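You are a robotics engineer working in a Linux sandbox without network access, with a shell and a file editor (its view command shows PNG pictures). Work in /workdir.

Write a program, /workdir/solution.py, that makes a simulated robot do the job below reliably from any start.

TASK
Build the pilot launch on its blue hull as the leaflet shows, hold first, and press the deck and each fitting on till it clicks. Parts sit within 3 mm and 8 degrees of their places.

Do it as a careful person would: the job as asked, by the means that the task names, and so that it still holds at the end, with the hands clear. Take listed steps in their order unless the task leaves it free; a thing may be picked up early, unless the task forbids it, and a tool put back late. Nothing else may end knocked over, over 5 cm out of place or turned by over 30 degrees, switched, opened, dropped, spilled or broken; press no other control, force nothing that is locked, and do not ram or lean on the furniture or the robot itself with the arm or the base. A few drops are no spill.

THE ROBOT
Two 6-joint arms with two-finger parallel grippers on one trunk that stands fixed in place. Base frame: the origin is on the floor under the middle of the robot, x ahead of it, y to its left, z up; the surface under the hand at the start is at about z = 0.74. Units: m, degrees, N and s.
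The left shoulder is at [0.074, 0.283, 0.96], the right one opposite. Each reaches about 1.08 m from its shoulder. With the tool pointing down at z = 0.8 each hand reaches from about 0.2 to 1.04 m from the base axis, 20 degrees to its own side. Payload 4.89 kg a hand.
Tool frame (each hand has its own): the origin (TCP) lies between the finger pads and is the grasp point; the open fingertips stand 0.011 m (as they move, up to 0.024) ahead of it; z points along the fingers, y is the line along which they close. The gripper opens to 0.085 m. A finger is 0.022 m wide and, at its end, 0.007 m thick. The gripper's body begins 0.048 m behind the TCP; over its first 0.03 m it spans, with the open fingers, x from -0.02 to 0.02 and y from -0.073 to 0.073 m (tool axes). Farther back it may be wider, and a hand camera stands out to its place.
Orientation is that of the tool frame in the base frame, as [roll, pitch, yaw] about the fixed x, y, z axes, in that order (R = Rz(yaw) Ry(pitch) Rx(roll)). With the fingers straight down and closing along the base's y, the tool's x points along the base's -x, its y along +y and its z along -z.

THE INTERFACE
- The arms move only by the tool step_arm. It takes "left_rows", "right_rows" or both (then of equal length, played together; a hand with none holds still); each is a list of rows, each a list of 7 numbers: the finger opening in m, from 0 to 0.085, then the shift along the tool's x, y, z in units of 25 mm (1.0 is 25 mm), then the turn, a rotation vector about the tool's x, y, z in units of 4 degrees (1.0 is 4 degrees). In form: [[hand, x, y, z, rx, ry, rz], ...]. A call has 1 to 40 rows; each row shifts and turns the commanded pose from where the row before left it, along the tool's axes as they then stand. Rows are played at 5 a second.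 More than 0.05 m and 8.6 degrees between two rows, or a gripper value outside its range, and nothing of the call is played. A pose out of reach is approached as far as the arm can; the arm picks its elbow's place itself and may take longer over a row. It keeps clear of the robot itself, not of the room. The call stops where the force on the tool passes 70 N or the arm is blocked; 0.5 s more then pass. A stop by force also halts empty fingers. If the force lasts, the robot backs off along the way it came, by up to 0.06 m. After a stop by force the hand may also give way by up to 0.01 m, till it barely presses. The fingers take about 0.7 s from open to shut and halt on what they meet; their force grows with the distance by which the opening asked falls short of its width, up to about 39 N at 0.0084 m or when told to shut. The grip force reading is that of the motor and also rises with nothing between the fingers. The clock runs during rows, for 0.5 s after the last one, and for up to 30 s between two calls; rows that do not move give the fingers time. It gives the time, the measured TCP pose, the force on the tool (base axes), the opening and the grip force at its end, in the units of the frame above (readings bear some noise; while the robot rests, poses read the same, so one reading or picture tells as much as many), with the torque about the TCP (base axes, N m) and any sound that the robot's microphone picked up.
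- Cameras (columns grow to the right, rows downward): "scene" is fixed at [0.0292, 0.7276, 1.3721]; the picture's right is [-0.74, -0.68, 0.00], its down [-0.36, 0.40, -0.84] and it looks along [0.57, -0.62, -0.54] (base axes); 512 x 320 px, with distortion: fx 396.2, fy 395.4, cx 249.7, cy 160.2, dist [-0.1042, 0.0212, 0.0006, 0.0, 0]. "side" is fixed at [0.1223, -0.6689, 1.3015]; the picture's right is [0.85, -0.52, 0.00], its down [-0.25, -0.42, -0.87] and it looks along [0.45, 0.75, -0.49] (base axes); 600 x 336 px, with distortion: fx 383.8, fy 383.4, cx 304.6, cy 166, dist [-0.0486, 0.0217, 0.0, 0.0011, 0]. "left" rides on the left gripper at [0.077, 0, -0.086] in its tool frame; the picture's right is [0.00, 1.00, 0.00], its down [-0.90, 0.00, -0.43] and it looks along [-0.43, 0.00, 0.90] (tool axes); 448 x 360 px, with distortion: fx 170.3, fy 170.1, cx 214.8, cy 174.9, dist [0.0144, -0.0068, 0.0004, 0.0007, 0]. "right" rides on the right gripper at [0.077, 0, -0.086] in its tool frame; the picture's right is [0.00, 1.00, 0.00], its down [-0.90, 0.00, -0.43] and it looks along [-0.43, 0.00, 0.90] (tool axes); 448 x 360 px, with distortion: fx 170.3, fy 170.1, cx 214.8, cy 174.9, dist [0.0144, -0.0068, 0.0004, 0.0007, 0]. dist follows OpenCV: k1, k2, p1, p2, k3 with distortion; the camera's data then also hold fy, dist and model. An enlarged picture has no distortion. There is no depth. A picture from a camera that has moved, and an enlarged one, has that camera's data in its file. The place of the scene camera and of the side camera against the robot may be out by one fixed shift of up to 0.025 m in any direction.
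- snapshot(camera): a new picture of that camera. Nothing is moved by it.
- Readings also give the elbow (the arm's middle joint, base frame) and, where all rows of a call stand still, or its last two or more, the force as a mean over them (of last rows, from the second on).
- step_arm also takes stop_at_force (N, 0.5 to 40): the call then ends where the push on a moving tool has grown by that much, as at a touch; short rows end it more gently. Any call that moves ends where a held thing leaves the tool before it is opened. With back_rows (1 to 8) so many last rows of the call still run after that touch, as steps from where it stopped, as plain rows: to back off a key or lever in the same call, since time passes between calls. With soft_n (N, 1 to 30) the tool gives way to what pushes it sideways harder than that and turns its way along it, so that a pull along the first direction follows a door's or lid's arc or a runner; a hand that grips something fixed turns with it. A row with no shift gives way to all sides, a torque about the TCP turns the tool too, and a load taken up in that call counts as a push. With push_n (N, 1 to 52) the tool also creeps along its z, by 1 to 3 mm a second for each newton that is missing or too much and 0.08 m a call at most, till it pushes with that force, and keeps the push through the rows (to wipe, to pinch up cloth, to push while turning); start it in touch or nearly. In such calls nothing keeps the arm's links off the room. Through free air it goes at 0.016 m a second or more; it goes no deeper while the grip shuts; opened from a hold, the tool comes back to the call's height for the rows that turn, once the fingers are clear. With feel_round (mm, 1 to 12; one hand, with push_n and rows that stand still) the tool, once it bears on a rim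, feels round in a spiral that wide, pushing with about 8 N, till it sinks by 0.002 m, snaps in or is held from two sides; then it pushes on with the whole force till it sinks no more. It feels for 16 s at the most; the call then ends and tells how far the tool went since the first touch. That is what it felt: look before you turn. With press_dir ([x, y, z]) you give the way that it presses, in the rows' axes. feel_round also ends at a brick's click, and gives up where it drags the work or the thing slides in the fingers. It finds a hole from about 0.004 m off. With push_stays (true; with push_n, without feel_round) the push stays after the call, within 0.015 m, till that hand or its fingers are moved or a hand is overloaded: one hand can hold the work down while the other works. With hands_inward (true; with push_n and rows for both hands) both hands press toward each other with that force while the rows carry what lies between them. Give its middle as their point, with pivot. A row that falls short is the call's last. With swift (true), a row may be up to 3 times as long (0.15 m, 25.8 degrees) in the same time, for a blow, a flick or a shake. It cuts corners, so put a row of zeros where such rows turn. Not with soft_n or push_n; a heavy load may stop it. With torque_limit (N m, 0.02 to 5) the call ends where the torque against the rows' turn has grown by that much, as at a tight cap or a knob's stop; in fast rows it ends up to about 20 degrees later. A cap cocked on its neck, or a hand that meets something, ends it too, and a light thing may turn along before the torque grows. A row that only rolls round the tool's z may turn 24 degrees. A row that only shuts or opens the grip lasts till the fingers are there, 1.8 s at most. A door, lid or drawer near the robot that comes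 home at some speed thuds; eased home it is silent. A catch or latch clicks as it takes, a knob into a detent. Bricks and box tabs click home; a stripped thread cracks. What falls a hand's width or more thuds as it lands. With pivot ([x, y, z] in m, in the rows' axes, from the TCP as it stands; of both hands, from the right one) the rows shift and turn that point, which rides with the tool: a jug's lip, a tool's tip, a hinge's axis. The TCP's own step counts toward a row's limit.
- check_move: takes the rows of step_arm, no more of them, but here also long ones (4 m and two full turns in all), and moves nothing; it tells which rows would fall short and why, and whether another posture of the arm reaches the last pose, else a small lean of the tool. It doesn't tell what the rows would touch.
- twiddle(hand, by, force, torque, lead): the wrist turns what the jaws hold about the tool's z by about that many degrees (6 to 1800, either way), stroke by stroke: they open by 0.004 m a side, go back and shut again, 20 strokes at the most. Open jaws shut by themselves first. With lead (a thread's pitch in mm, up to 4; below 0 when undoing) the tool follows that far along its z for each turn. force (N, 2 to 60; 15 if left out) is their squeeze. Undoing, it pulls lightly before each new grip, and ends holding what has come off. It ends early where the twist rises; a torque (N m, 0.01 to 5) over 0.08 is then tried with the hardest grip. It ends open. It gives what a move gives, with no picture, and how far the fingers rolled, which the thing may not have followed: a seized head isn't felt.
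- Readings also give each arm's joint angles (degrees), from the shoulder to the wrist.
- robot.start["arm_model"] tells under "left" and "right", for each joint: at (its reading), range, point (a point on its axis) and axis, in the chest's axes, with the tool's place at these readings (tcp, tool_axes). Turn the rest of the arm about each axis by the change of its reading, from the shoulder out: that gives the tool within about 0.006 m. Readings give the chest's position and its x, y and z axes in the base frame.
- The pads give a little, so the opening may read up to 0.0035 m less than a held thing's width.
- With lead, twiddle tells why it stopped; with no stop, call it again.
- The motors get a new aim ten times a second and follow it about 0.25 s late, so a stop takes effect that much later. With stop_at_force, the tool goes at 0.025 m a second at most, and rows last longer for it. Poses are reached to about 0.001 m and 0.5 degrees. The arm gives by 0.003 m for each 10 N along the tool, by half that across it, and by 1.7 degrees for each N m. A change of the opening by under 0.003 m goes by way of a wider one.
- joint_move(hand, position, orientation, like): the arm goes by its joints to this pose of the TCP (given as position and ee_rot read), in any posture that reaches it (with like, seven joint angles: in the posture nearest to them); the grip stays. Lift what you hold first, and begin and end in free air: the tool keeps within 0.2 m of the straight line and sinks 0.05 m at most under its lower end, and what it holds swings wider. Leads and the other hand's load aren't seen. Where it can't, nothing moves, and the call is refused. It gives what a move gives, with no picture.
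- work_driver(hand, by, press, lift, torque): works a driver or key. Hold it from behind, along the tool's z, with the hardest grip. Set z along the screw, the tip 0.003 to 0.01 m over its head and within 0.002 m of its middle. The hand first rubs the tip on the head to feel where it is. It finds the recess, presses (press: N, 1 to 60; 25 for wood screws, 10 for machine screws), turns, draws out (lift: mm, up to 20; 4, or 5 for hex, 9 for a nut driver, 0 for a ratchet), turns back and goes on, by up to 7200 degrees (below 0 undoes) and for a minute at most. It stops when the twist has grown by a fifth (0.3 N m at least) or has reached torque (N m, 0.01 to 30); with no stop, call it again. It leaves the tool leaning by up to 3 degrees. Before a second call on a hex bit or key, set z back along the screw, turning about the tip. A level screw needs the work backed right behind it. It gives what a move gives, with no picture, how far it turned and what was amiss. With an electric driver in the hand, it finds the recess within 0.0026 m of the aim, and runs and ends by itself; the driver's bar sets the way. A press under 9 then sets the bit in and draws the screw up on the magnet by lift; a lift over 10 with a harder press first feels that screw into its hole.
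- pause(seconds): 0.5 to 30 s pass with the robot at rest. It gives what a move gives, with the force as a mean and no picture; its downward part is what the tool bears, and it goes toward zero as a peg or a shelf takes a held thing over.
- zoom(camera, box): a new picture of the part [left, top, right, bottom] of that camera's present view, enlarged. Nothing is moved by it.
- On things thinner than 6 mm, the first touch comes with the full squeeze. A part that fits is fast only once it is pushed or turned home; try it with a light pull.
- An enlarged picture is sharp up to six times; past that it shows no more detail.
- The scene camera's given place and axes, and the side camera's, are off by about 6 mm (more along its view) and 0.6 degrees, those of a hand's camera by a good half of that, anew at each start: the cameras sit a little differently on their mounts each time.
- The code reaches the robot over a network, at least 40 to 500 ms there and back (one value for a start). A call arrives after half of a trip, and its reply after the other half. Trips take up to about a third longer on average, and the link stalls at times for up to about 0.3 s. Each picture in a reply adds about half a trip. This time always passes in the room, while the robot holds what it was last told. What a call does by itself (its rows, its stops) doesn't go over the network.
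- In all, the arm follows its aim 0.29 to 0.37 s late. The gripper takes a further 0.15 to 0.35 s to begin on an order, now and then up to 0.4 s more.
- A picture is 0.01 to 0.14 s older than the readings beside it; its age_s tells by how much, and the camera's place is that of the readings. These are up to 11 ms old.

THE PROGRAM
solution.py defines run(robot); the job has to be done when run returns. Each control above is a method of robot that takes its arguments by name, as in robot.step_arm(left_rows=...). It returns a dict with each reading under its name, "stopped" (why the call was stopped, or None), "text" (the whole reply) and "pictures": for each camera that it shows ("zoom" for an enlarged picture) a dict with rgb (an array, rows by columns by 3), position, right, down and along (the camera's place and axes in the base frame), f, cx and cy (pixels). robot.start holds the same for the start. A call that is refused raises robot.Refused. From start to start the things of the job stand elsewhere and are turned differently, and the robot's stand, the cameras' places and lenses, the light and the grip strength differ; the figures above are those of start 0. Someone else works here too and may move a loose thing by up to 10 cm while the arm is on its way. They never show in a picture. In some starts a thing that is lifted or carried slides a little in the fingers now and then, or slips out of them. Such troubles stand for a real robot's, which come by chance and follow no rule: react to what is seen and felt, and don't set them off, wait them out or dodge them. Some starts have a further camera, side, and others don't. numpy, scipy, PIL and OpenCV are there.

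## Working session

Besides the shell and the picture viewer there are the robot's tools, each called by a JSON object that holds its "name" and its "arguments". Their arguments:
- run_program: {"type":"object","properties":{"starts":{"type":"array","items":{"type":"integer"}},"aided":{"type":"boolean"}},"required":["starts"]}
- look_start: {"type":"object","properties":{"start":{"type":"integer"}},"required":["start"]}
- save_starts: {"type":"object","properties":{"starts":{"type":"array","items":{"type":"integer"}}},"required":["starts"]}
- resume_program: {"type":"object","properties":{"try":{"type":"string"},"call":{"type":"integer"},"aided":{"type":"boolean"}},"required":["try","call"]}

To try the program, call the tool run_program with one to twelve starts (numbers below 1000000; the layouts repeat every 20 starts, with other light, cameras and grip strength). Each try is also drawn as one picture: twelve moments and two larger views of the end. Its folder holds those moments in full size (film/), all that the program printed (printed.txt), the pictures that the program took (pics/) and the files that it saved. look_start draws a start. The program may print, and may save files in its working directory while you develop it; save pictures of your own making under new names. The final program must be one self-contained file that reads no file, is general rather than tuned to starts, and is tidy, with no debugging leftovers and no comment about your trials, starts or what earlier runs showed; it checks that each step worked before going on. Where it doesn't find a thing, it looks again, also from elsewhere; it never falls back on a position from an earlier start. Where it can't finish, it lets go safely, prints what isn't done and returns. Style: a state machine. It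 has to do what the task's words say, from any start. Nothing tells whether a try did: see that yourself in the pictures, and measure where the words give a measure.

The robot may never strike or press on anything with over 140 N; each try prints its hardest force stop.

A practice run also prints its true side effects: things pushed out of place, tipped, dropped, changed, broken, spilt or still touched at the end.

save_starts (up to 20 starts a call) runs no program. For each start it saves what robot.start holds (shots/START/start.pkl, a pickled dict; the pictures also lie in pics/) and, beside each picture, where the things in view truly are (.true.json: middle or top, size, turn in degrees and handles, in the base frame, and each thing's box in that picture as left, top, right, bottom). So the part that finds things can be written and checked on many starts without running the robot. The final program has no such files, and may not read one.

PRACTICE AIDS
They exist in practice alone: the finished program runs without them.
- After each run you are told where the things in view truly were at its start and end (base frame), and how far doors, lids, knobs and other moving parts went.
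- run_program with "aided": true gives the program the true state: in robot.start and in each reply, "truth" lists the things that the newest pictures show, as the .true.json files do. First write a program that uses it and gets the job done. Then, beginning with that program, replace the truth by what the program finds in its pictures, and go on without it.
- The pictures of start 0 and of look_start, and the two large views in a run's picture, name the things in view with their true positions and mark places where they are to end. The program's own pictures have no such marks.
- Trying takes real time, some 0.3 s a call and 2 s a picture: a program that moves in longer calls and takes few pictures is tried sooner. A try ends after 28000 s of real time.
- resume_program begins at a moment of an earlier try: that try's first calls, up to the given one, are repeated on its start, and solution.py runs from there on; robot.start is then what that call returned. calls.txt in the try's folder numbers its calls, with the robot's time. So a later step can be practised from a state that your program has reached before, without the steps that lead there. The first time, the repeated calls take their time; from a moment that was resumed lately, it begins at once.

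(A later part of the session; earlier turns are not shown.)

```bash
cd /workdir; cat src/i_find.py src/j_fit.py
```

```text
# ---------------------------------------------------------------- finding parts by their colours

@dataclass(eq=False)
class Thing:
    """A part where it was last seen, how much it looked like its kind, and tool poses that failed to take it."""
    kind: Kind
    frame: np.ndarray
    likeness: float = 1.0
    failed_picks: list = field(default_factory=list)

    @property
    def body(self):
        return self.kind.shape, self.frame

    @property
    def middle(self):
        return carry(self.frame, self.kind.shape.middle)

    @property
    def bottom(self):
        return carry(self.frame, self.kind.shape.corners)[:, 2].min()

    @property
    def height(self):
        return np.ptp(self.kind.shape.corners @ self.frame[2, :3])

    @property
    def upright(self):
        return self.frame[2, 2] > 0.99

    @property
    def on_end(self):
        """Whether it stands upright or upside down."""
        return abs(self.frame[2, 2]) > 0.99

    @property
    def has_yaw(self):
        return bool(self.kind.period) or not self.on_end

    def reversed(self):
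        """The same thing with its ends changed over."""
        pivot = carry(self.frame, self.kind.shape.solids[0].corners.mean(0)) if self.upright else self.middle
        return Thing(self.kind, turned_about(self.frame, pivot, 180 * UP))

    def overlaps(self, other):
        """Whether both rest at one level, the middle of either within the other."""
        offset = (other.middle - self.middle) * (1, 1, 0)
        return abs(self.bottom - other.bottom) < 0.008 and any(
            (np.abs(offset @ thing.frame[:3, :3]) < (thing.kind.shape.high - thing.kind.shape.low) / 2 + 4 * MM).all()
            for thing in (self, other))

    def carries(self, other):
        """Whether the other stands on this thing or on something that this thing carries."""
        shape, foot = self.kind.shape, carry(inverse(self.frame), other.frame[:3, 3])
        return foot[2] > MM and ((shape.low < foot) & (foot < shape.high))[:2].all()

    def sits_on(self, seat):
        """Whether it stands square on this seat, pressed home or not."""
        offset, period = inverse(seat) @ self.frame, self.kind.period
        square = self.upright and (not period or abs(wrap(yaw_of(offset), period)) < 8)
        return square and np.hypot(*offset[:2, 3]) < 0.0035 and -0.003 < offset[2, 3] < 0.009


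def rests(kind):
    """The ways in which a part can lie, upright first."""
    sides = [(0, 90, 0), (90, 0, 0), (0, -90, 0), (-90, 0, 0)][:max(1, kind.period // 90)]
    return [turn(vector) for vector in [(0, 0, 0), *sides, (180, 0, 0)]]


def at_middle(kind, rotation, place, likeness):
    return Thing(kind, pose(place - rotation @ kind.shape.middle, rotation), float(likeness))


def rest_height(shape, rest):
    return -((shape.corners - shape.middle) @ rest[2]).min()


def rest_yaws(kind, rest, step):
    """The yaws at which a part that rests in this way looks different."""
    return np.arange(0, (kind.period or 1) if abs(rest[2, 2]) > 0.9 else 360, step)


def breadth(shape, rotation):
    return np.sqrt(np.prod(np.ptp(shape.corners @ rotation[:2].T, axis=0)))


@lru_cache(maxsize=8000)
def template(shape, direction):
    """Points of the shape and of a ring round it as seen from this direction; tones and weights of the former."""
    direction = unit(np.array(direction, float))
    index = shape.face(shape.middle + 0.3 * direction)
    tones = np.array([TONE_NUMBER[solid.tone] for solid in shape.solids], np.uint8)[shape.skin_owner]
    chosen, weights = [], []
    for tone in np.unique(tones[index]):
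        members = index[tones[index] == tone]
        sample = members[np.linspace(0, len(members) - 1, min(len(members), 45)).astype(int)]
        facing = shape.skin_normal[sample] @ direction
        chosen.append(sample)
        weights.append(facing * (len(members) * facing.mean()) ** 0.75 / facing.sum())
    chosen, weights = np.concatenate(chosen), np.concatenate(weights)
    axes = np.linalg.svd(direction[None])[2][1:]
    flat = (shape.corners - shape.middle) @ axes.T
    border = flat[ConvexHull(flat).vertices]
    border = np.vstack([border, border[:1]])
    run = np.concatenate([[0], np.cumsum(np.linalg.norm(np.diff(border, axis=0), axis=1))])
    ring = np.column_stack([np.interp(np.linspace(0, run[-1], 36, endpoint=False), run, b) for b in border.T])
    ring += 3.5 * MM * unit(np.roll(ring, -1, 0) - np.roll(ring, 1, 0)) @ np.array([[0, -1.0], [1.0, 0]])
    points = np.vstack([shape.skin[chosen] - shape.middle, ring @ axes]).astype(np.float32)
    return points, tones[chosen], (weights / weights.sum()).astype(np.float32)


def likeness(pictures, shape, rotation, places):
    """How much the pictures look like the shape, so turned, with its middle at each of these places."""
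    seen, toned, known, ring_seen, ring_known = np.mean([one.tally(shape, rotation, places) for one in pictures], 0)
    least_seen = 0.75 if len(pictures) == 1 else 0.5
    return (toned - 0.85 * known) / np.maximum(seen, least_seen) * (ring_known + 2) / (ring_seen + 4)


def share_in_tone(pictures, thing):
    """How much of the thing has its right tone in the pictures, whatever else is known to be there."""
    seen, toned, *_ = np.mean([one.tally(thing.kind.shape, thing.frame[:3, :3], thing.middle[None])
                               for one in pictures], 0)
    return toned[0] / max(seen[0], 0.6)


def outdoes(pictures, rival, thing):
    """Whether the pictures clearly have the rival's tones rather than the thing's, where the two would differ."""
    gains = []
    for colours in pictures:
        theirs, ours = colours.tones_with(rival), colours.tones_with(thing)
        differ = cv2.erode(np.uint8(theirs != ours), np.ones((3, 3))) > 0
        numbers = colours.numbers[differ]
        gains.extend(TONE_TABLE[theirs[differ], numbers] / 255 - TONE_TABLE[ours[differ], numbers] / 255)
    return np.sum(gains) > 0.1 * (len(gains) + 100)


class Colours:
    """The colours of one view, and how far the table and the known bodies account for each of them."""

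    def __init__(self, view, tint):
        self.view = view
        self.numbers = palette_numbers(view.rgb, tint)
        self.depths, self.tones = view.paint(view.bodies)
        self.depths[[0, -1]] = self.depths[:, [0, -1]] = 0
        self.known = np.max([TONE_TABLE[tone][self.numbers] * cv2.dilate(np.uint8(self.tones == tone), np.ones((7, 7)))
                             for tone in np.unique(self.tones)], 0) / np.float32(255)

    def tones_with(self, thing):
        depths, tones = self.view.paint([thing.body])
        return np.where(depths < self.depths + 3 * MM, tones, self.tones)

    def tally(self, shape, rotation, places):
        """For each place: the shape's share that is seen, in tone, and known too; its ring's points seen, and known."""
        view, axes = self.view, self.view.frame[:3, :3]
        direction = unit(view.eye - places.mean(0)) @ rotation
        points, tones, weights = template(shape, tuple(np.round(direction * 9).astype(int).tolist()))
        local = np.float32((places - view.eye) @ axes)[:, None] + points @ np.float32(rotation.T @ axes)
        scale = np.float32(view.f) / np.maximum(local[..., 2], np.float32(0.01))
        columns = (local[..., 0] * scale + np.float32(view.centre[0] + 0.5)).astype(int).clip(0, view.size[0] - 1)
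        rows = (local[..., 1] * scale + np.float32(view.centre[1] + 0.5)).astype(int).clip(0, view.size[1] - 1)
        body, ring = np.s_[:, :len(tones)], np.s_[:, len(tones):]
        seen = local[..., 2] < self.depths[rows, columns] + 3 * MM
        known = self.known[rows, columns] * seen
        toned = TONE_TABLE[tones, self.numbers[rows[body], columns[body]]] * seen[body] / np.float32(255)
        return (seen[body] @ weights, toned @ weights, toned * known[body] @ weights,
                seen[ring].sum(1), known[ring].sum(1))

    def blots(self, shape, rest, most):
        """Pixels round which there is an unexplained blot with the shape's size and share of tones."""
        view = self.view
        per_metre = view.f / ((view.on_level(view.size / 2, TABLE + 0.012) - view.eye) @ view.frame[:3, 2])
        width = 0.3 * breadth(shape, rest) * per_metre
        step = max(1, int(width / 2.5))
        numbers, strange = self.numbers[::step, ::step], (1 - self.known[::step, ::step]) / np.float32(255)
        _, tones, weights = template(shape, tuple(np.round(rest[2] * 9).astype(int).tolist()))
        shares = np.bincount(tones, weights)
        maps = {tone: TONE_TABLE[tone][numbers] * strange for tone in np.flatnonzero(shares)}
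        near = [cv2.GaussianBlur(image, (0, 0), width / step) for image in maps.values()]
        blot = sum(shares[tone] * np.tanh(image / shares[tone]) for tone, image in zip(maps, near))
        blot -= 0.6 * cv2.GaussianBlur(np.max(list(maps.values()), 0), (0, 0), 2.5 * width / step)
        rows, columns = np.nonzero((blot == ndimage.maximum_filter(blot, 5)) & (blot > 0.14))
        return np.column_stack([columns, rows])[np.argsort(-blot[rows, columns])[:most]] * step

    def best_pose(self, kind, rest, place):
        """The pose near this place of the middle, resting as given, that looks most like the picture."""
        shape = kind.shape
        yaws = rest_yaws(kind, rest, 10 if shape.radius > 0.06 else 15)
        step, swing = max(breadth(shape, rest) / 8, shape.radius / 8, 2.5 * MM), 6
        for half in (3, 2, 1, 1):
            places = place + step * lattice(half, half, 0)
            scores = np.array([likeness([self], shape, turn([0, 0, yaw]) @ rest, places) for yaw in yaws])
            i, j = np.unravel_index(scores.argmax(), scores.shape)
            yaw, place, step = yaws[i], places[j], step / 2
            if scores[i, j] < 0.2:
                break
            yaws, swing = yaw + np.array([0, -swing, swing])[:len(yaws)], swing / 2
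        return at_middle(kind, turn([0, 0, yaw]) @ rest, place, scores[i, j])

    def candidates(self, kind, rest, relief):
        """What might be a part of this kind that rests in this way on anything in the relief."""
        return [self.best_pose(kind, rest, place) for pixel in self.blots(kind.shape, rest, 3 + len(kind.seats))
                for place in relief.landings(self.view, pixel, rest_height(kind.shape, rest))]


def sort_out(candidates, wanted, hull, least):
    """The likeliest things that don't overlap, no more of a kind than is wanted. Those far off the hull come last."""
    def odds(thing):
        outside = max(0, np.abs(thing.middle - hull[:3, 3]).max() - 0.46)
        return thing.likeness * thing.kind.shape.radius ** 0.1 / (1 + 12 * outside)

    wanted, chosen = list(wanted), []
    for thing in sorted(candidates, key=odds, reverse=True):
        if thing.likeness > least and thing.kind in wanted and not any(map(thing.overlaps, chosen)):
            wanted.remove(thing.kind)
            chosen.append(thing)
    return chosen


def polish(pictures, thing, swings):
    """The pose near the thing's, at any height and turned by these swings in turn, that looks most like all views."""
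    shape, rotation, place = thing.kind.shape, thing.frame[:3, :3], thing.middle
    step = max(shape.radius / 8, 3 * MM)
    for swing in swings:
        places = place + step * lattice(2, 2, 2)
        rotations = [rotation] + [turn(swing * axis) @ rotation for axis in (*np.eye(3), *-np.eye(3)) if swing]
        scores = np.array([likeness(pictures, shape, one, places) for one in rotations])
        i, j = np.unravel_index(scores.argmax(), scores.shape)
        rotation, place, step = rotations[i], places[j], 0.6 * step
    return at_middle(thing.kind, rotation, place, scores[i, j])


# ---------------------------------------------------------------- measuring parts by their edges

@dataclass
class Match:
    """A thing, and the share of its outline that lies on edges of the pictures."""
    thing: Thing
    met: float = 0.0

    def worth(self, pictures):
        thing = self.thing
        colouring = likeness(pictures, thing.kind.shape, thing.frame[:3, :3], thing.middle[None])[0]
        return self.met + 1.5 * colouring - 0.08 * max(0, (TABLE - thing.bottom) / MM - 1.5)


def surroundings(thing, margin):
    return carry(thing.frame, box_corners(thing.kind.shape.low - margin, thing.kind.shape.high + margin))


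def pixels_per_mm(view, thing):
    return MM * view.f / np.linalg.norm(view.eye - thing.middle)


def edge_grain(view, blur):
    """How strongly the picture changes across, diagonally and down, each from 0 to 1."""
    across, down = (cv2.Sobel(view.smooth, -1, dx, 1 - dx, ksize=1) / 2 for dx in (1, 0))
    grain = np.dstack([(a * b).sum(2) for a, b in ((across, across), (across, down), (down, down))])
    return cv2.GaussianBlur(grain / (grain[..., :1] + grain[..., 2:] + 0.03 ** 2), (0, 0), blur)


def sample(image, view, points):
    return cv2.remap(image, view.project(points).astype(np.float32), None, cv2.INTER_LINEAR)


def scan_edges(views, thing, yaws, shifts, blur, most):
    """For each yaw, the thing so shifted that its outline runs best along the views' edges; the best of them first.

    The edges are blurred by so many mm, and so many points of the outline are used at most.
    """
    grains, found = [edge_grain(view, blur * pixels_per_mm(view, thing)) for view in views], []
    for yaw in yaws:
        frame, scores = turned_about(thing.frame, thing.middle, yaw * UP), np.zeros(len(shifts))
        for view, grain in zip(views, grains):
            outline = view.outline(thing.kind.shape, frame, whole=len(views) > 1)
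            points, _, normals, lengths = (part[::1 + len(part) // most] for part in outline)
            if len(points) >= 8:
                weights = normals[:, [0, 0, 1]] * normals[:, [0, 1, 1]] * (1, 2, 1) * lengths[:, None] / lengths.sum()
                scores += (sample(grain, view, points + shifts[:, None]) * weights).sum((1, 2))
        found.append((-scores.max(), Thing(thing.kind, shifted(frame, shifts[scores.argmax()]))))
    return [thing for _, thing in sorted(found, key=by_cost)]


def fit_edges(views, thing, spread, reaches=(0.9, 0.6, 0.4, 0.3, 0.3)):
    """Shifts the thing and turns it about its middle, within the spread, till its outline lies on the views' edges."""
    total, spread, pivot = np.zeros(6), np.array(spread, float) + 1e-7, pose(thing.middle)
    held, per_mm = inverse(pivot) @ thing.frame, np.mean([pixels_per_mm(view, thing) for view in views])
    for reach in reaches:
        moved = pivot @ twist(total)
        measures = [view.measure(thing.kind.shape, moved @ held, max(reach * per_mm, 1.2)) for view in views]
        points, pulls, offsets, clear, lengths = map(np.concatenate, zip(*measures))
        if len(points) < 8 * len(views):
            return Match(thing)
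        total += robust_step(leverage(points, pulls, moved), offsets, clear * lengths / 10,
                             max(0.7 * reach * per_mm, 1), spread, total)
    met = np.average((np.abs(offsets) < max(0.4 * per_mm, 1)) * np.minimum(2 * clear, 1), weights=lengths)
    return Match(Thing(thing.kind, pivot @ twist(total) @ held), met)


def fit_resting(view, thing, reach):
    """Place and yaw of a part that keeps its height and tilt, no point of it farther than reach from the thing's."""
    steps = np.arange(-reach, reach + 1e-9, 0.7 * MM)
    seed, *_ = scan_edges([view], thing, np.degrees(steps / thing.kind.shape.radius) if thing.has_yaw else [0],
                          np.array([(x, y, 0) for x in steps for y in steps]), 0.25, 160)
    return fit_edges([view], seed, (0.002, 0.002, 0, 0, 0, 4 * thing.has_yaw))


def pinpoint(view, tint, thing):
    """The thing's pose as a close view shows it near where it was last seen; None if it is gone."""
    colours, seeds = Colours(view, tint), [thing]
    if thing.upright:
        seeds.append(colours.best_pose(thing.kind, thing.frame[:3, :3], thing.middle))
    match = max((fit_resting(view, seed, 0.006) for seed in seeds), key=lambda match: match.met)
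    if thing.upright and thing.kind.period == 360:
        rival = fit_resting(view, match.thing.reversed(), 0.002)
        match = rival if outdoes([colours], rival.thing, match.thing) else match
    return match.thing.frame if match.met > 0.4 and share_in_tone([colours], match.thing) > 0.3 else None


def settle(views, match):
    """Stands a part that is all but on end exactly so, a plain block upright; rolls a round one till its y is level."""
    thing, kind = match.thing, match.thing.kind
    if thing.on_end:
        flip = 0 if thing.upright or len(kind.shape.solids) == 1 else 180
        place = thing.middle - UP * (thing.middle[2] - kind.shape.middle[2] - TABLE) * (thing.bottom < TABLE + 0.003)
        thing = at_middle(kind, turn([0, 0, yaw_of(thing.frame)]) @ turn([flip, 0, 0]), place, 1)
        return fit_edges(views, thing, (0.002, 0.002, 0.002 * (thing.bottom > TABLE + MM), 0, 0, 4 * thing.has_yaw))
    if not kind.period:
        thing.frame = thing.frame @ pose(yaw=np.degrees(np.arctan2(thing.frame[2, 1], thing.frame[2, 0])))
    return match


def seeds_by_colour(pictures, kind, rest, relief):
    found = [polish(pictures, thing, [0]) for colours in pictures
             for thing in colours.candidates(kind, rest, relief) if thing.likeness > 0.15]
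    if not found:
        return []
    best = polish(pictures, max(found, key=lambda thing: thing.likeness), [0, 0, 0])
    seeds = [best, best.reversed()][:1 + (kind.period == 360 or not best.on_end)]
    return seeds + [polish(pictures, seed, (25, 18, 12, 8, 5)) for seed in seeds]


def seeds_by_edges(views, guess, rest, relief):
    """Poses round the guess that its edges suggest, for a part that has the colour of what it lies on."""
    kind, places = guess.kind, guess.middle + 3 * MM * lattice(12, 12, 0)
    places[:, 2] = relief.layers[0][relief.cells(places)] + rest_height(kind.shape, rest)
    shifts = (places + 3 * MM * lattice(0, 0, 2)[:, None]).reshape(-1, 3) - guess.middle
    return scan_edges(views, at_middle(kind, rest, guess.middle, 1), rest_yaws(kind, rest, 12), shifts, 1.2, 50)[:2]


def locate(views, tint, guess, relief):
    """The part of the guess's kind that views from all round show, however it lies; None if they show none."""
    pictures, seeds = [Colours(view, tint) for view in views], [guess]
    for rest in rests(guess.kind):
        seeds += seeds_by_colour(pictures, guess.kind, rest, relief) + seeds_by_edges(views, guess, rest, relief)
    matches = [fit_edges(views, seed, (0.003,) * 3 + (10,) * 3, (2, 1.5, 1.2, 0.9, 0.6, 0.4, 0.3, 0.3))
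               for seed in seeds]
    ranking = sorted(((-match.worth(pictures) - 0.05 * match.thing.upright, match) for match in matches), key=by_cost)
    least, best = ranking[0]
    for cost, rival in ranking[1:]:
        if cost < least + 0.15 and rival.met > 0.45 and outdoes(pictures, rival.thing, best.thing):
            best = rival
    best = settle(views, best)
    shown = best.met > 0.45 and best.worth(pictures) > 0.8 and share_in_tone(pictures, best.thing) > 0.4
    return best.thing if shown else None


def is_there(views, tint, thing):
    match = fit_edges(views, thing, (0.002, 0.002, 0, 0, 0, 4), (2, 1.2, 0.6, 0.4, 0.3))
    return match.met > 0.45 and share_in_tone([Colours(view, tint) for view in views], match.thing) > 0.4


def slide_between(before, after, thing):
    """How far a held thing, given as the first view shows it, has slid down by the second; how well both agree."""
    points, _, normals, _ = before.outline(thing.kind.shape, thing.frame)
    if len(points) < 8:
        return 0.0, 0.0
    across = normals @ before.frame[:3, :2].T
    band = np.vstack([points + offset * across for offset in np.linspace(-1.5, 1.5, 11) * MM])[None]
    slides = np.arange(-3, 12, 0.25) * MM
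    moved = carry(after.tool @ inverse(before.tool), band) - slides[:, None, None] * UP
    then, now = (sample(edge_grain(view, 0.15 * pixels_per_mm(before, thing)), view, place)[..., ::2].sum(-1)
                 for view, place in ((before, band), (after, moved)))
    agreement = unit(now - now.mean(1, keepdims=True)) @ unit(then[0] - then.mean())
    best = (agreement - 0.01 * np.abs(slides) / MM).argmax()
    return slides[best], agreement[best]
```

```bash
cd /workdir; cat src/d_view.py src/e_arm.py src/g_tone.py
```

```text
# ---------------------------------------------------------------- pictures

CAMERA = pose((0.077, 0, -0.086), np.column_stack([(0, 1, 0), unit(np.array([-0.9028, 0, -0.43])),
                                                    unit(np.array([-0.43, 0, 0.9028]))]))


class View:
    """An enlarged picture of a hand camera, with the camera's place and the known bodies that it may show."""

    def __init__(self, picture, tool, mount, bodies=()):
        self.tool, self.frame, self.bodies = tool, tool @ CAMERA @ mount, list(bodies)
        self.f, self.centre = picture["f"], np.array([picture["cx"], picture["cy"]])
        self.rgb = np.asarray(picture["rgb"])
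        self.size = np.array(self.rgb.shape[1::-1])
        root = np.sqrt(self.rgb.astype(np.float32) + 12)
        self.smooth = cv2.GaussianBlur(root / root.mean(), (0, 0), 0.9)

    @property
    def eye(self):
        return self.frame[:3, 3]

    def project(self, points):
        local = (np.asarray(points) - self.eye) @ self.frame[:3, :3]
        return self.centre + self.f * local[..., :2] / np.maximum(local[..., 2:], 1e-3)

    def on_level(self, pixels, height):
        """Where the rays through these pixels meet a level plane."""
        local = (np.asarray(pixels, float) - self.centre) / self.f
        rays = local @ self.frame[:3, :2].T + self.frame[:3, 2]
        return self.eye + rays * (height - self.eye[2]) / np.minimum(rays[..., 2:], -1e-3)

    def inside(self, pixels, margin=2):
        return ((pixels >= margin) & (pixels <= self.size - 1 - margin)).all(-1)

    def shows(self, points, margin=2):
        shown = self.inside(self.project(points), margin)
        for shape, frame in self.bodies:
            if shown.any():
                back = inverse(frame)
                shown[shown] = ~shape.hides(carry(back, points[shown]), carry(back, self.eye))
        return shown

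    def paint(self, bodies):
        """The depth and the tone of these bodies at each pixel; the bare table is left infinitely deep."""
        depths, tones = np.full(self.size[::-1], np.inf, np.float32), np.zeros(self.size[::-1], np.uint8)
        for shape, frame in bodies:
            camera = inverse(frame) @ self.frame
            for solid in shape.solids:
                corners = carry(frame, solid.corners)
                planes = solid.planes[solid.planes @ camera[:, 3] > 0] @ camera
                if ((corners - self.eye) @ self.frame[:3, 2]).min() < 0.01 or not len(planes):
                    continue
                border = cv2.convexHull(self.project(corners).round().astype(np.int32))
                rows, columns = np.nonzero(cv2.fillConvexPoly(np.zeros_like(tones), border, 1))
                slopes = (np.column_stack([columns, rows]) - self.centre) / self.f @ planes[:, :2].T + planes[:, 2]
                depth = (planes[:, 3] / np.maximum(-slopes, 1e-6)).max(1)
                nearer = depth < depths[rows, columns]
                pixels = rows[nearer], columns[nearer]
                depths[pixels], tones[pixels] = depth[nearer], TONE_NUMBER[solid.tone]
        return depths, tones

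    def outline(self, shape, frame, whole=False):
        """The shape's edge points, whole or as far as they show; their pixels, normals and lengths in pixels."""
        points, directions, lengths = shape.outline(carry(inverse(frame), self.eye))
        points, directions = carry(frame, points), directions @ frame[:3, :3].T
        keep = slice(None) if whole else self.shows(points)
        points, directions, lengths = points[keep], directions[keep], lengths[keep]
        pixels = self.project(points)
        steps = self.project(points + directions * lengths[:, None]) - pixels
        return points, pixels, unit(steps) @ np.array([[0, -1.0], [1.0, 0]]), np.linalg.norm(steps, axis=1)

    def edge_offsets(self, pixels, normals, reach):
        """Offset along each normal to the most likely edge within reach pixels, and how clear that edge is."""
        half = int(2.5 * reach) + 3
        steps = np.arange(-half, half + 1.0)
        line = pixels[:, None] + steps[None, :, None] * normals[:, None]
        sideways = normals[:, None, ::-1] * (1.5, -1.5)
        profile = sum(cv2.remap(self.smooth, (line + k * sideways).astype(np.float32), None, cv2.INTER_LINEAR,
                                borderMode=cv2.BORDER_REPLICATE) for k in (-1, 0, 1)) / 3
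        slope = np.linalg.norm(profile[:, 2:] - profile[:, :-2], axis=2) / 2
        before, here, after = slope[:, :-2], slope[:, 1:-1], slope[:, 2:]
        place = steps[2:-2] + (0.5 * (before - after) / np.minimum(before - 2 * here + after, -1e-9)).clip(-1, 1)
        clear = ((here >= before) & (here > after)) * here ** 2 / (here ** 2 + 0.03 ** 2)
        best = (clear * np.sqrt(here) * np.exp(-0.5 * (place / reach) ** 2)).argmax(1)
        rows = np.arange(len(pixels))
        return place[rows, best], clear[rows, best]

    def measure(self, shape, frame, reach):
        """Edge points, how their pixel offsets change as they move, these offsets, their clearness and lengths."""
        points, pixels, normals, lengths = self.outline(shape, frame)
        if not len(points):
            return points, points, lengths, lengths, lengths
        offsets, clear = self.edge_offsets(pixels, normals, reach)
        depth = (points - self.eye) @ self.frame[:3, 2]
        local = np.column_stack([self.f * normals, -((pixels - self.centre) * normals).sum(1)])
        return points, local @ self.frame[:3, :3].T / depth[:, None], offsets, clear, lengths


def leverage(points, pulls, frame):
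    """How the offsets of edge points change with a twist about the frame's axes."""
    axes = frame[:3, :3]
    return np.hstack([pulls @ axes, np.radians(np.cross(points - frame[:3, 3], pulls) @ axes)])


def robust_step(rows, offsets, weights, scale, spread, so_far):
    """Least-squares step that discounts outliers and keeps the total change within its likely spread."""
    step = np.zeros(rows.shape[1])
    for width in (2.0, 1.4, 1.0, 0.7, 0.7):
        trust = weights / (1 + ((offsets - rows @ step) / (width * scale)) ** 2) ** 2
        scaled = rows * spread
        normal = scaled.T @ (scaled * trust[:, None]) + np.eye(len(spread))
        step = spread * np.linalg.solve(normal, scaled.T @ (trust * offsets) - so_far / spread)
    return step




# ---------------------------------------------------------------- the arms

OPEN = 0.085
DOWN = np.diag([-1.0, 1.0, -1.0])
STIFFNESS = np.array([6700.0, 6700.0, 2300.0])


def fingertip(gap):
    """How far the fingertips stand ahead of the TCP at this opening."""
    return 0.011 + 0.0571 * (np.sqrt(1 - (0.635 - (OPEN - gap) / 0.1142) ** 2) - 0.772)


@lru_cache(maxsize=None)
def gripper_shape(gap_mm):
    tip, half = fingertip(gap_mm * MM) / MM, gap_mm / 2
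    limbs = [[(tip, 11, half, half + 7), (tip - 38, 11, half, half + 7.5)],
             [(tip - 6, 6, half + 5, half + 12), (tip - 12, 7.5, half + 5, half + 13.5),
              (tip - 38, 7.5, half, half + 17)],
             [(tip - 37, 14, half, half + 18), (tip - 45, 14, half - 2, half + 31), (-78, 14, 5, 62 + half / 4)],
             [(tip - 37, 14, half, half + 14), (tip - 45, 20, half - 2, half + 16), (-78, 20, 5, 30)]]
    fingers = [Solid([(i * x, side * y, z) for z, x, *across in limb for i in (-1, 1) for y in across], "any")
               for limb in limbs for side in (-1, 1)]
    return Shape([*fingers, block(40, 76, -105, -48, "any"), block(80, 140, -300, -78, "any"),
                  block(154, 40, -125, -82, "any", x=23)], spacing=20)


def gripper(gap):
    return gripper_shape(round(gap / MM))


def tool_at(position, yaw=0.0, lean=0.0):
    """Tool pointing down, its camera looking towards yaw, its fingers leaning that way."""
    return pose(position, turn([0, 0, yaw]) @ turn([0, -lean, 0]) @ DOWN)


def over(tool, height):
    """The tool pose raised by this height in the plane of its pads."""
    closing = tool[:3, 1]
    return shifted(tool, height * unit(UP - closing * closing[2]))


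def tilt_and_yaw(frame):
    axis = np.cross(-UP, frame[:3, 2])
    tilt = unit(axis) * np.degrees(np.arccos(np.clip(-frame[2, 2], -1, 1)))
    return tilt, yaw_of(turn(-tilt) @ frame[:3, :3] @ DOWN)


class Arm:
    """One arm with its hand and camera. It keeps the commanded pose, the last readings and a tally of clicks."""

    def __init__(self, robot, hand):
        self.robot, self.hand = robot, hand
        self.side = 1 if hand == "left" else -1
        self.base = np.add(robot.start["chest position"], robot.start["arm_model"][hand]["point"][0])
        self.rest = tool_at(self.base + (0.40, 0.20 * self.side, 0.12))
        lens = robot.start["pictures"][hand]
        self.focal, self.centre = lens["f"], np.array([lens["cx"], lens["cy"]])
        self.size = np.array(lens["rgb"].shape[1::-1])
        self.mount, self.tint = np.eye(4), None
        self.clicks = self.pops = 0
        self.read(robot.start)
        self.aim, self.opening = self.tool, OPEN

    def read(self, reply):
        hand = self.hand
        axes = Rotation.from_euler("xyz", reply[f"{hand}_ee_rot"], degrees=True).as_matrix()
        self.tool = pose(reply[f"{hand}_position"], axes)
        self.gap = reply[f"{hand}_finger_gap"]
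        self.force = np.array(reply.get(f"{hand}_mean force") or reply[f"{hand}_contact_force"])
        self.stopped = reply.get("stopped")
        self.listen(reply)

    def listen(self, reply):
        sounds = str(reply.get("heard"))
        self.clicks += sounds.count("snap")
        self.pops += sounds.count("pop")

    def bearing(self, wrist):
        """Direction of the arm's plane when the wrist is at this point."""
        x, y = wrist[:2] - self.base[:2]
        return np.degrees(np.arctan2(y, x) + self.side * np.arcsin(0.134 / max(np.hypot(x, y), 0.2)))

    def roll(self, frame):
        wrist = carry(frame, (0, 0, -0.242))
        return wrap(tilt_and_yaw(frame)[1] - self.bearing(wrist))

    def wrist_joints(self, frame):
        """The wrist's two corners at this tool pose, and the level axes along and across the arm's plane."""
        wrist = carry(frame, (0, 0, -0.242))
        outward, sideways, _ = turn([0, 0, self.bearing(wrist)]).T
        return wrist, wrist - 0.1 * unit(np.cross(frame[:3, 2], sideways)), outward, sideways

    def forearm(self, frame):
        """Points under the wrist and the near half of the forearm at this tool pose."""
        wrist, corner, outward, sideways = self.wrist_joints(frame)
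        end = corner + 0.134 * self.side * sideways
        joints = [wrist, corner, end, end - 0.3 * outward]
        line = np.vstack([np.linspace(a, b, 8) for a, b in zip(joints, joints[1:])])
        return np.vstack([line + 0.055 * (way - UP) for way in (outward, -outward, sideways, -sideways)])

    def slack(self, frame):
        """How much reach is to spare at this tool pose; below zero the arm can't take it."""
        wrist, corner, outward, _ = self.wrist_joints(frame)
        stretch = np.hypot((corner - self.base) @ outward, corner[2] - self.base[2])
        cramped = min(wrist[0] - 0.26, (frame[:3, 3] - self.base) @ outward - 0.24)
        return min(0.805 - stretch, cramped, 0.005 * (165 - abs(self.roll(frame))))

    def leg(self, start, end, stride):
        """Poses along a straight line; the wrist rolls the way that keeps it off its stops."""
        (tilt_a, _), (tilt_b, _) = tilt_and_yaw(start), tilt_and_yaw(end)
        roll_a, roll_b = self.roll(start), self.roll(end)

        def between(share):
            position = start[:3, 3] + share * (end[:3, 3] - start[:3, 3])
            tilt = turn(tilt_a + share * (tilt_b - tilt_a))
            yaw = roll_a + share * (roll_b - roll_a) + self.bearing(position + 0.242 * tilt[:, 2])
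            return pose(position, tilt @ turn([0, 0, yaw]) @ DOWN)

        count = max(1, int(np.ceil(apart(start, end)[0] / stride)))
        while True:
            poses = [between(share) for share in np.linspace(0, 1, count + 1)]
            if all(apart(a, b)[1] < 8.2 for a, b in zip(poses, poses[1:])):
                return poses[1:]
            count += 1

    def rows(self, start, poses):
        steps = [inverse(a) @ b for a, b in zip([start, *poses], poses)]
        return [[float(v) for v in (self.opening, *step[:3, 3] / 0.025, *turn_of(step[:3, :3]) / 4)]
                for step in steps]

    def trim(self):
        """Goes by the measured pose from here on. A turn within the wrist's play is left as it is."""
        within_play = apart(self.aim, self.tool)[1] < 0.5
        self.aim = pose(self.tool[:3, 3], (self.aim if within_play else self.tool)[:3, :3])

    def play(self, poses, **options):
        """Plays one row for each pose; tells whether all were played."""
        for first in range(0, len(poses), 40):
            part = poses[first:first + 40]
            self.read(self.robot.step_arm(**{f"{self.hand}_rows": self.rows(self.aim, part)}, **options))
            self.aim = part[-1]
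            if self.stopped:
                self.trim()
                return False
        return True

    def path(self, targets, stride):
        poses = [self.aim]
        for target in targets:
            poses += self.leg(poses[-1], target, stride)
        return poses[1:]

    def follow(self, poses):
        """Goes along these poses through free air and comes to rest; tells whether it arrived."""
        arrived = self.play(poses + poses[-1:] * 2)
        distance, angle = apart(self.tool, self.aim)
        self.trim()
        return arrived and distance < 0.012 and angle < 4

    def move(self, target, stride=0.045):
        return self.follow(self.path([target], stride))

    def rise(self, height):
        return self.move(over(self.aim, height), 0.012)

    def lower(self, target, heights, stride, force):
        """Comes down through these heights over the target; tells whether it got there without meeting this force."""
        self.trim()
        poses = self.path([over(target, height) for height in heights], stride)
        return self.play(poses + poses[-1:], stop_at_force=force)

    def bear(self, force):
        """One small step towards bearing down with this force, giving way to a clear push from the side."""
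        excess = self.force - force * UP
        excess[:2] *= np.linalg.norm(excess[:2]) > 1.5
        self.play([shifted(self.aim, (excess / STIFFNESS).clip(-MM, 3 * MM if force < 1 else MM))] * 3)

    def set_fingers(self, opening):
        self.opening = float(np.clip(opening, 0, OPEN))
        self.play([self.aim] * 2)

    def look(self, points, bodies=()):
        """The most enlarged picture that holds these points."""
        local = carry(inverse(self.tool @ CAMERA @ self.mount), points)
        pixels = self.centre + self.focal * local[:, :2] / np.maximum(local[:, 2:], 0.02)
        low, high = pixels.min(0).clip(0, self.size), pixels.max(0).clip(0, self.size)
        extent = self.size * np.clip(((high - low) / self.size).max(), 1 / 6, 1)
        corner = ((low + high - extent) / 2).clip(0, self.size - extent)
        reply = self.robot.zoom(camera=self.hand, box=[int(round(v)) for v in (*corner, *(corner + extent))])
        self.listen(reply)
        return View(reply["pictures"]["zoom"], self.tool, self.mount, [(gripper(self.gap), self.tool), *bodies])


# ---------------------------------------------------------------- colours

# Each tone: its tolerance in tint, and a chain of (redness, blueness, brightness) against the bare table.
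TONES = {
    "wood": (0.035, [(0, 0, 0.05), (0, 0, -0.1), (0.01, 0, -0.5)]),
    "plank": (0.03, [(0.07, -0.1, -0.1), (0.11, -0.19, -0.2), (0.1, -0.15, -0.55)]),
    "dark": (0.045, [(-0.04, 0.07, -1.8), (-0.08, 0.15, -1.0), (-0.11, 0.22, -0.75), (-0.11, 0.22, -0.25)]),
    "glass": (0.07, [(-0.1, 0.17, -0.3), (0.01, -0.02, -0.55), (0.05, 0.05, -0.8), (0.0, 0.05, -1.5)]),
    "lead": (0.04, [(-0.05, 0.1, -1.2), (-0.11, 0.21, -0.6), (-0.13, 0.25, -0.05)]),
    "grey": (0.04, [(-0.1, 0.19, -0.5), (-0.13, 0.23, 0.1)]),
    "white": (0.04, [(-0.06, 0.12, -0.35), (-0.1, 0.17, 0.25), (-0.1, 0.17, 0.6)]),
    "steel": (0.045, [(0, 0, -0.3), (-0.04, 0.07, -0.9), (-0.1, 0.17, -0.2), (-0.12, 0.2, 0.6)]),
    "red": (0.1, [(0.25, 0.15, 0.0), (0.5, 0.08, -0.5), (0.95, 0.02, -0.8), (0.25, 0.08, -0.9)]),
    "orange": (0.07, [(0.2, 0.15, 0.05), (0.5, -0.1, -0.3), (0.85, -0.7, -0.6), (0.65, -0.35, -0.8), (0.5, -0.35, -0.4),
                      (0.55, -0.85, -0.55)]),
    "brass": (0.06, [(-0.02, -0.15, 0.45), (0.1, -0.5, 0.1), (0.15, -0.55, -0.4), (0.26, -0.85, -0.8),
                     (0.1, -0.3, -0.85)]),
    "yellow": (0.08, [(0.05, -0.35, 0.0), (0.1, -0.8, -0.25), (0.1, -1.3, -0.4), (0.12, -0.8, -0.65)]),
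    "green": (0.09, [(-0.25, 0.1, 0.25), (-0.5, -0.06, -0.15), (-0.9, -0.28, -0.55), (-0.45, -0.15, -0.95)]),
    "blue": (0.09, [(-0.14, 0.42, -0.15), (-0.3, 0.72, -0.3), (-0.2, 0.6, -1.0), (-0.1, 0.35, -0.9)]),
    "mint": (0.045, [(-0.31, 0.08, 0.2), (-0.34, 0.06, -0.25), (-0.28, 0.04, -0.8)]),
    "navy": (0.07, [(-0.02, 0.1, -1.8), (-0.08, 0.35, -1.1), (-0.08, 0.2, -0.5)]),
    "hold": (0.04, [(-0.1, 0.17, -0.7), (-0.14, 0.21, -0.2), (-0.14, 0.21, 0.4)]),
    "any": (9.0, [(0, 0, -2.0), (0, 0, 0.8)]),
}
TONE_NUMBER = {name: number for number, name in enumerate(TONES)}
PALETTE_LOW, PALETTE_STEP, PALETTE_SIZE = np.array([-1.1, -1.4, -2.0]), np.array([0.02, 0.025, 0.1]), (112, 96, 28)


def tone_table():
    """How well each colour of the palette passes for each tone, from 0 to 255."""
    palette = (np.indices(PALETTE_SIZE).reshape(3, -1).T * PALETTE_STEP + PALETTE_LOW).astype(np.float32)
    table = []
    for tolerance, chain in TONES.values():
        scale = np.array([tolerance, tolerance, 0.12], np.float32)
        colours, links = palette / scale, np.array(chain, np.float32) / scale
        nearest = np.inf
        for a, b in zip(links, links[1:]):
            share = ((colours - a) @ (b - a) / ((b - a) @ (b - a))).clip(0, 1)
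            miss = colours - a - share[:, None] * (b - a)
            nearest = np.minimum(nearest, np.einsum("nk,nk->n", miss, miss))
        table.append((255 / (1 + (nearest / 4) ** 2)).astype(np.uint8))
    return np.array(table)


TONE_TABLE = tone_table()


def log_colours(rgb):
    """Redness, blueness and brightness of each pixel on log scales."""
    red, green, blue = np.moveaxis(np.log(cv2.GaussianBlur(rgb.astype(np.float32), (0, 0), 0.7) + 12), -1, 0)
    return np.dstack([red - green, blue - green, (red + green + blue) / 3])


def wood_tint(views):
    """The commonest tint in one camera's pictures of the table."""
    tints = np.vstack([log_colours(view.rgb)[::3, ::3, :2].reshape(-1, 2) for view in views])
    counts, reds, blues = np.histogram2d(*tints.T, [np.arange(-0.1, 0.4, 0.005), np.arange(-0.6, 0.0, 0.005)])
    i, j = np.unravel_index(ndimage.gaussian_filter(counts, 4).argmax(), counts.shape)
    return np.array([reds[i], blues[j]], np.float32) + 0.0025


def against_wood(rgb, tint):
    """Log colours less the table's tint and the brightness of the bare table nearby."""
    colours = log_colours(rgb)
    colours[..., :2] -= tint
    coarse = colours[::4, ::4]
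    wood = np.exp(-0.5 * ((coarse[..., 0] / 0.025) ** 2 + (coarse[..., 1] / 0.04) ** 2))
    light = np.full(wood.shape, np.percentile(coarse[..., 2], 70), np.float32)
    for width in (30, 8):
        weight = wood * np.exp(-0.5 * ((coarse[..., 2] - light) / 0.4) ** 2)
        light += (cv2.GaussianBlur(weight * (coarse[..., 2] - light), (0, 0), width)
                  / (cv2.GaussianBlur(weight, (0, 0), width) + 0.02))
    colours[..., 2] -= cv2.resize(light, colours.shape[1::-1])
    return colours


def palette_numbers(rgb, tint):
    steps = np.round((against_wood(rgb, tint) - PALETTE_LOW) / PALETTE_STEP).astype(np.int32)
    return np.ravel_multi_index(tuple(np.moveaxis(steps, -1, 0)), PALETTE_SIZE, mode="clip").astype(np.int32)
```

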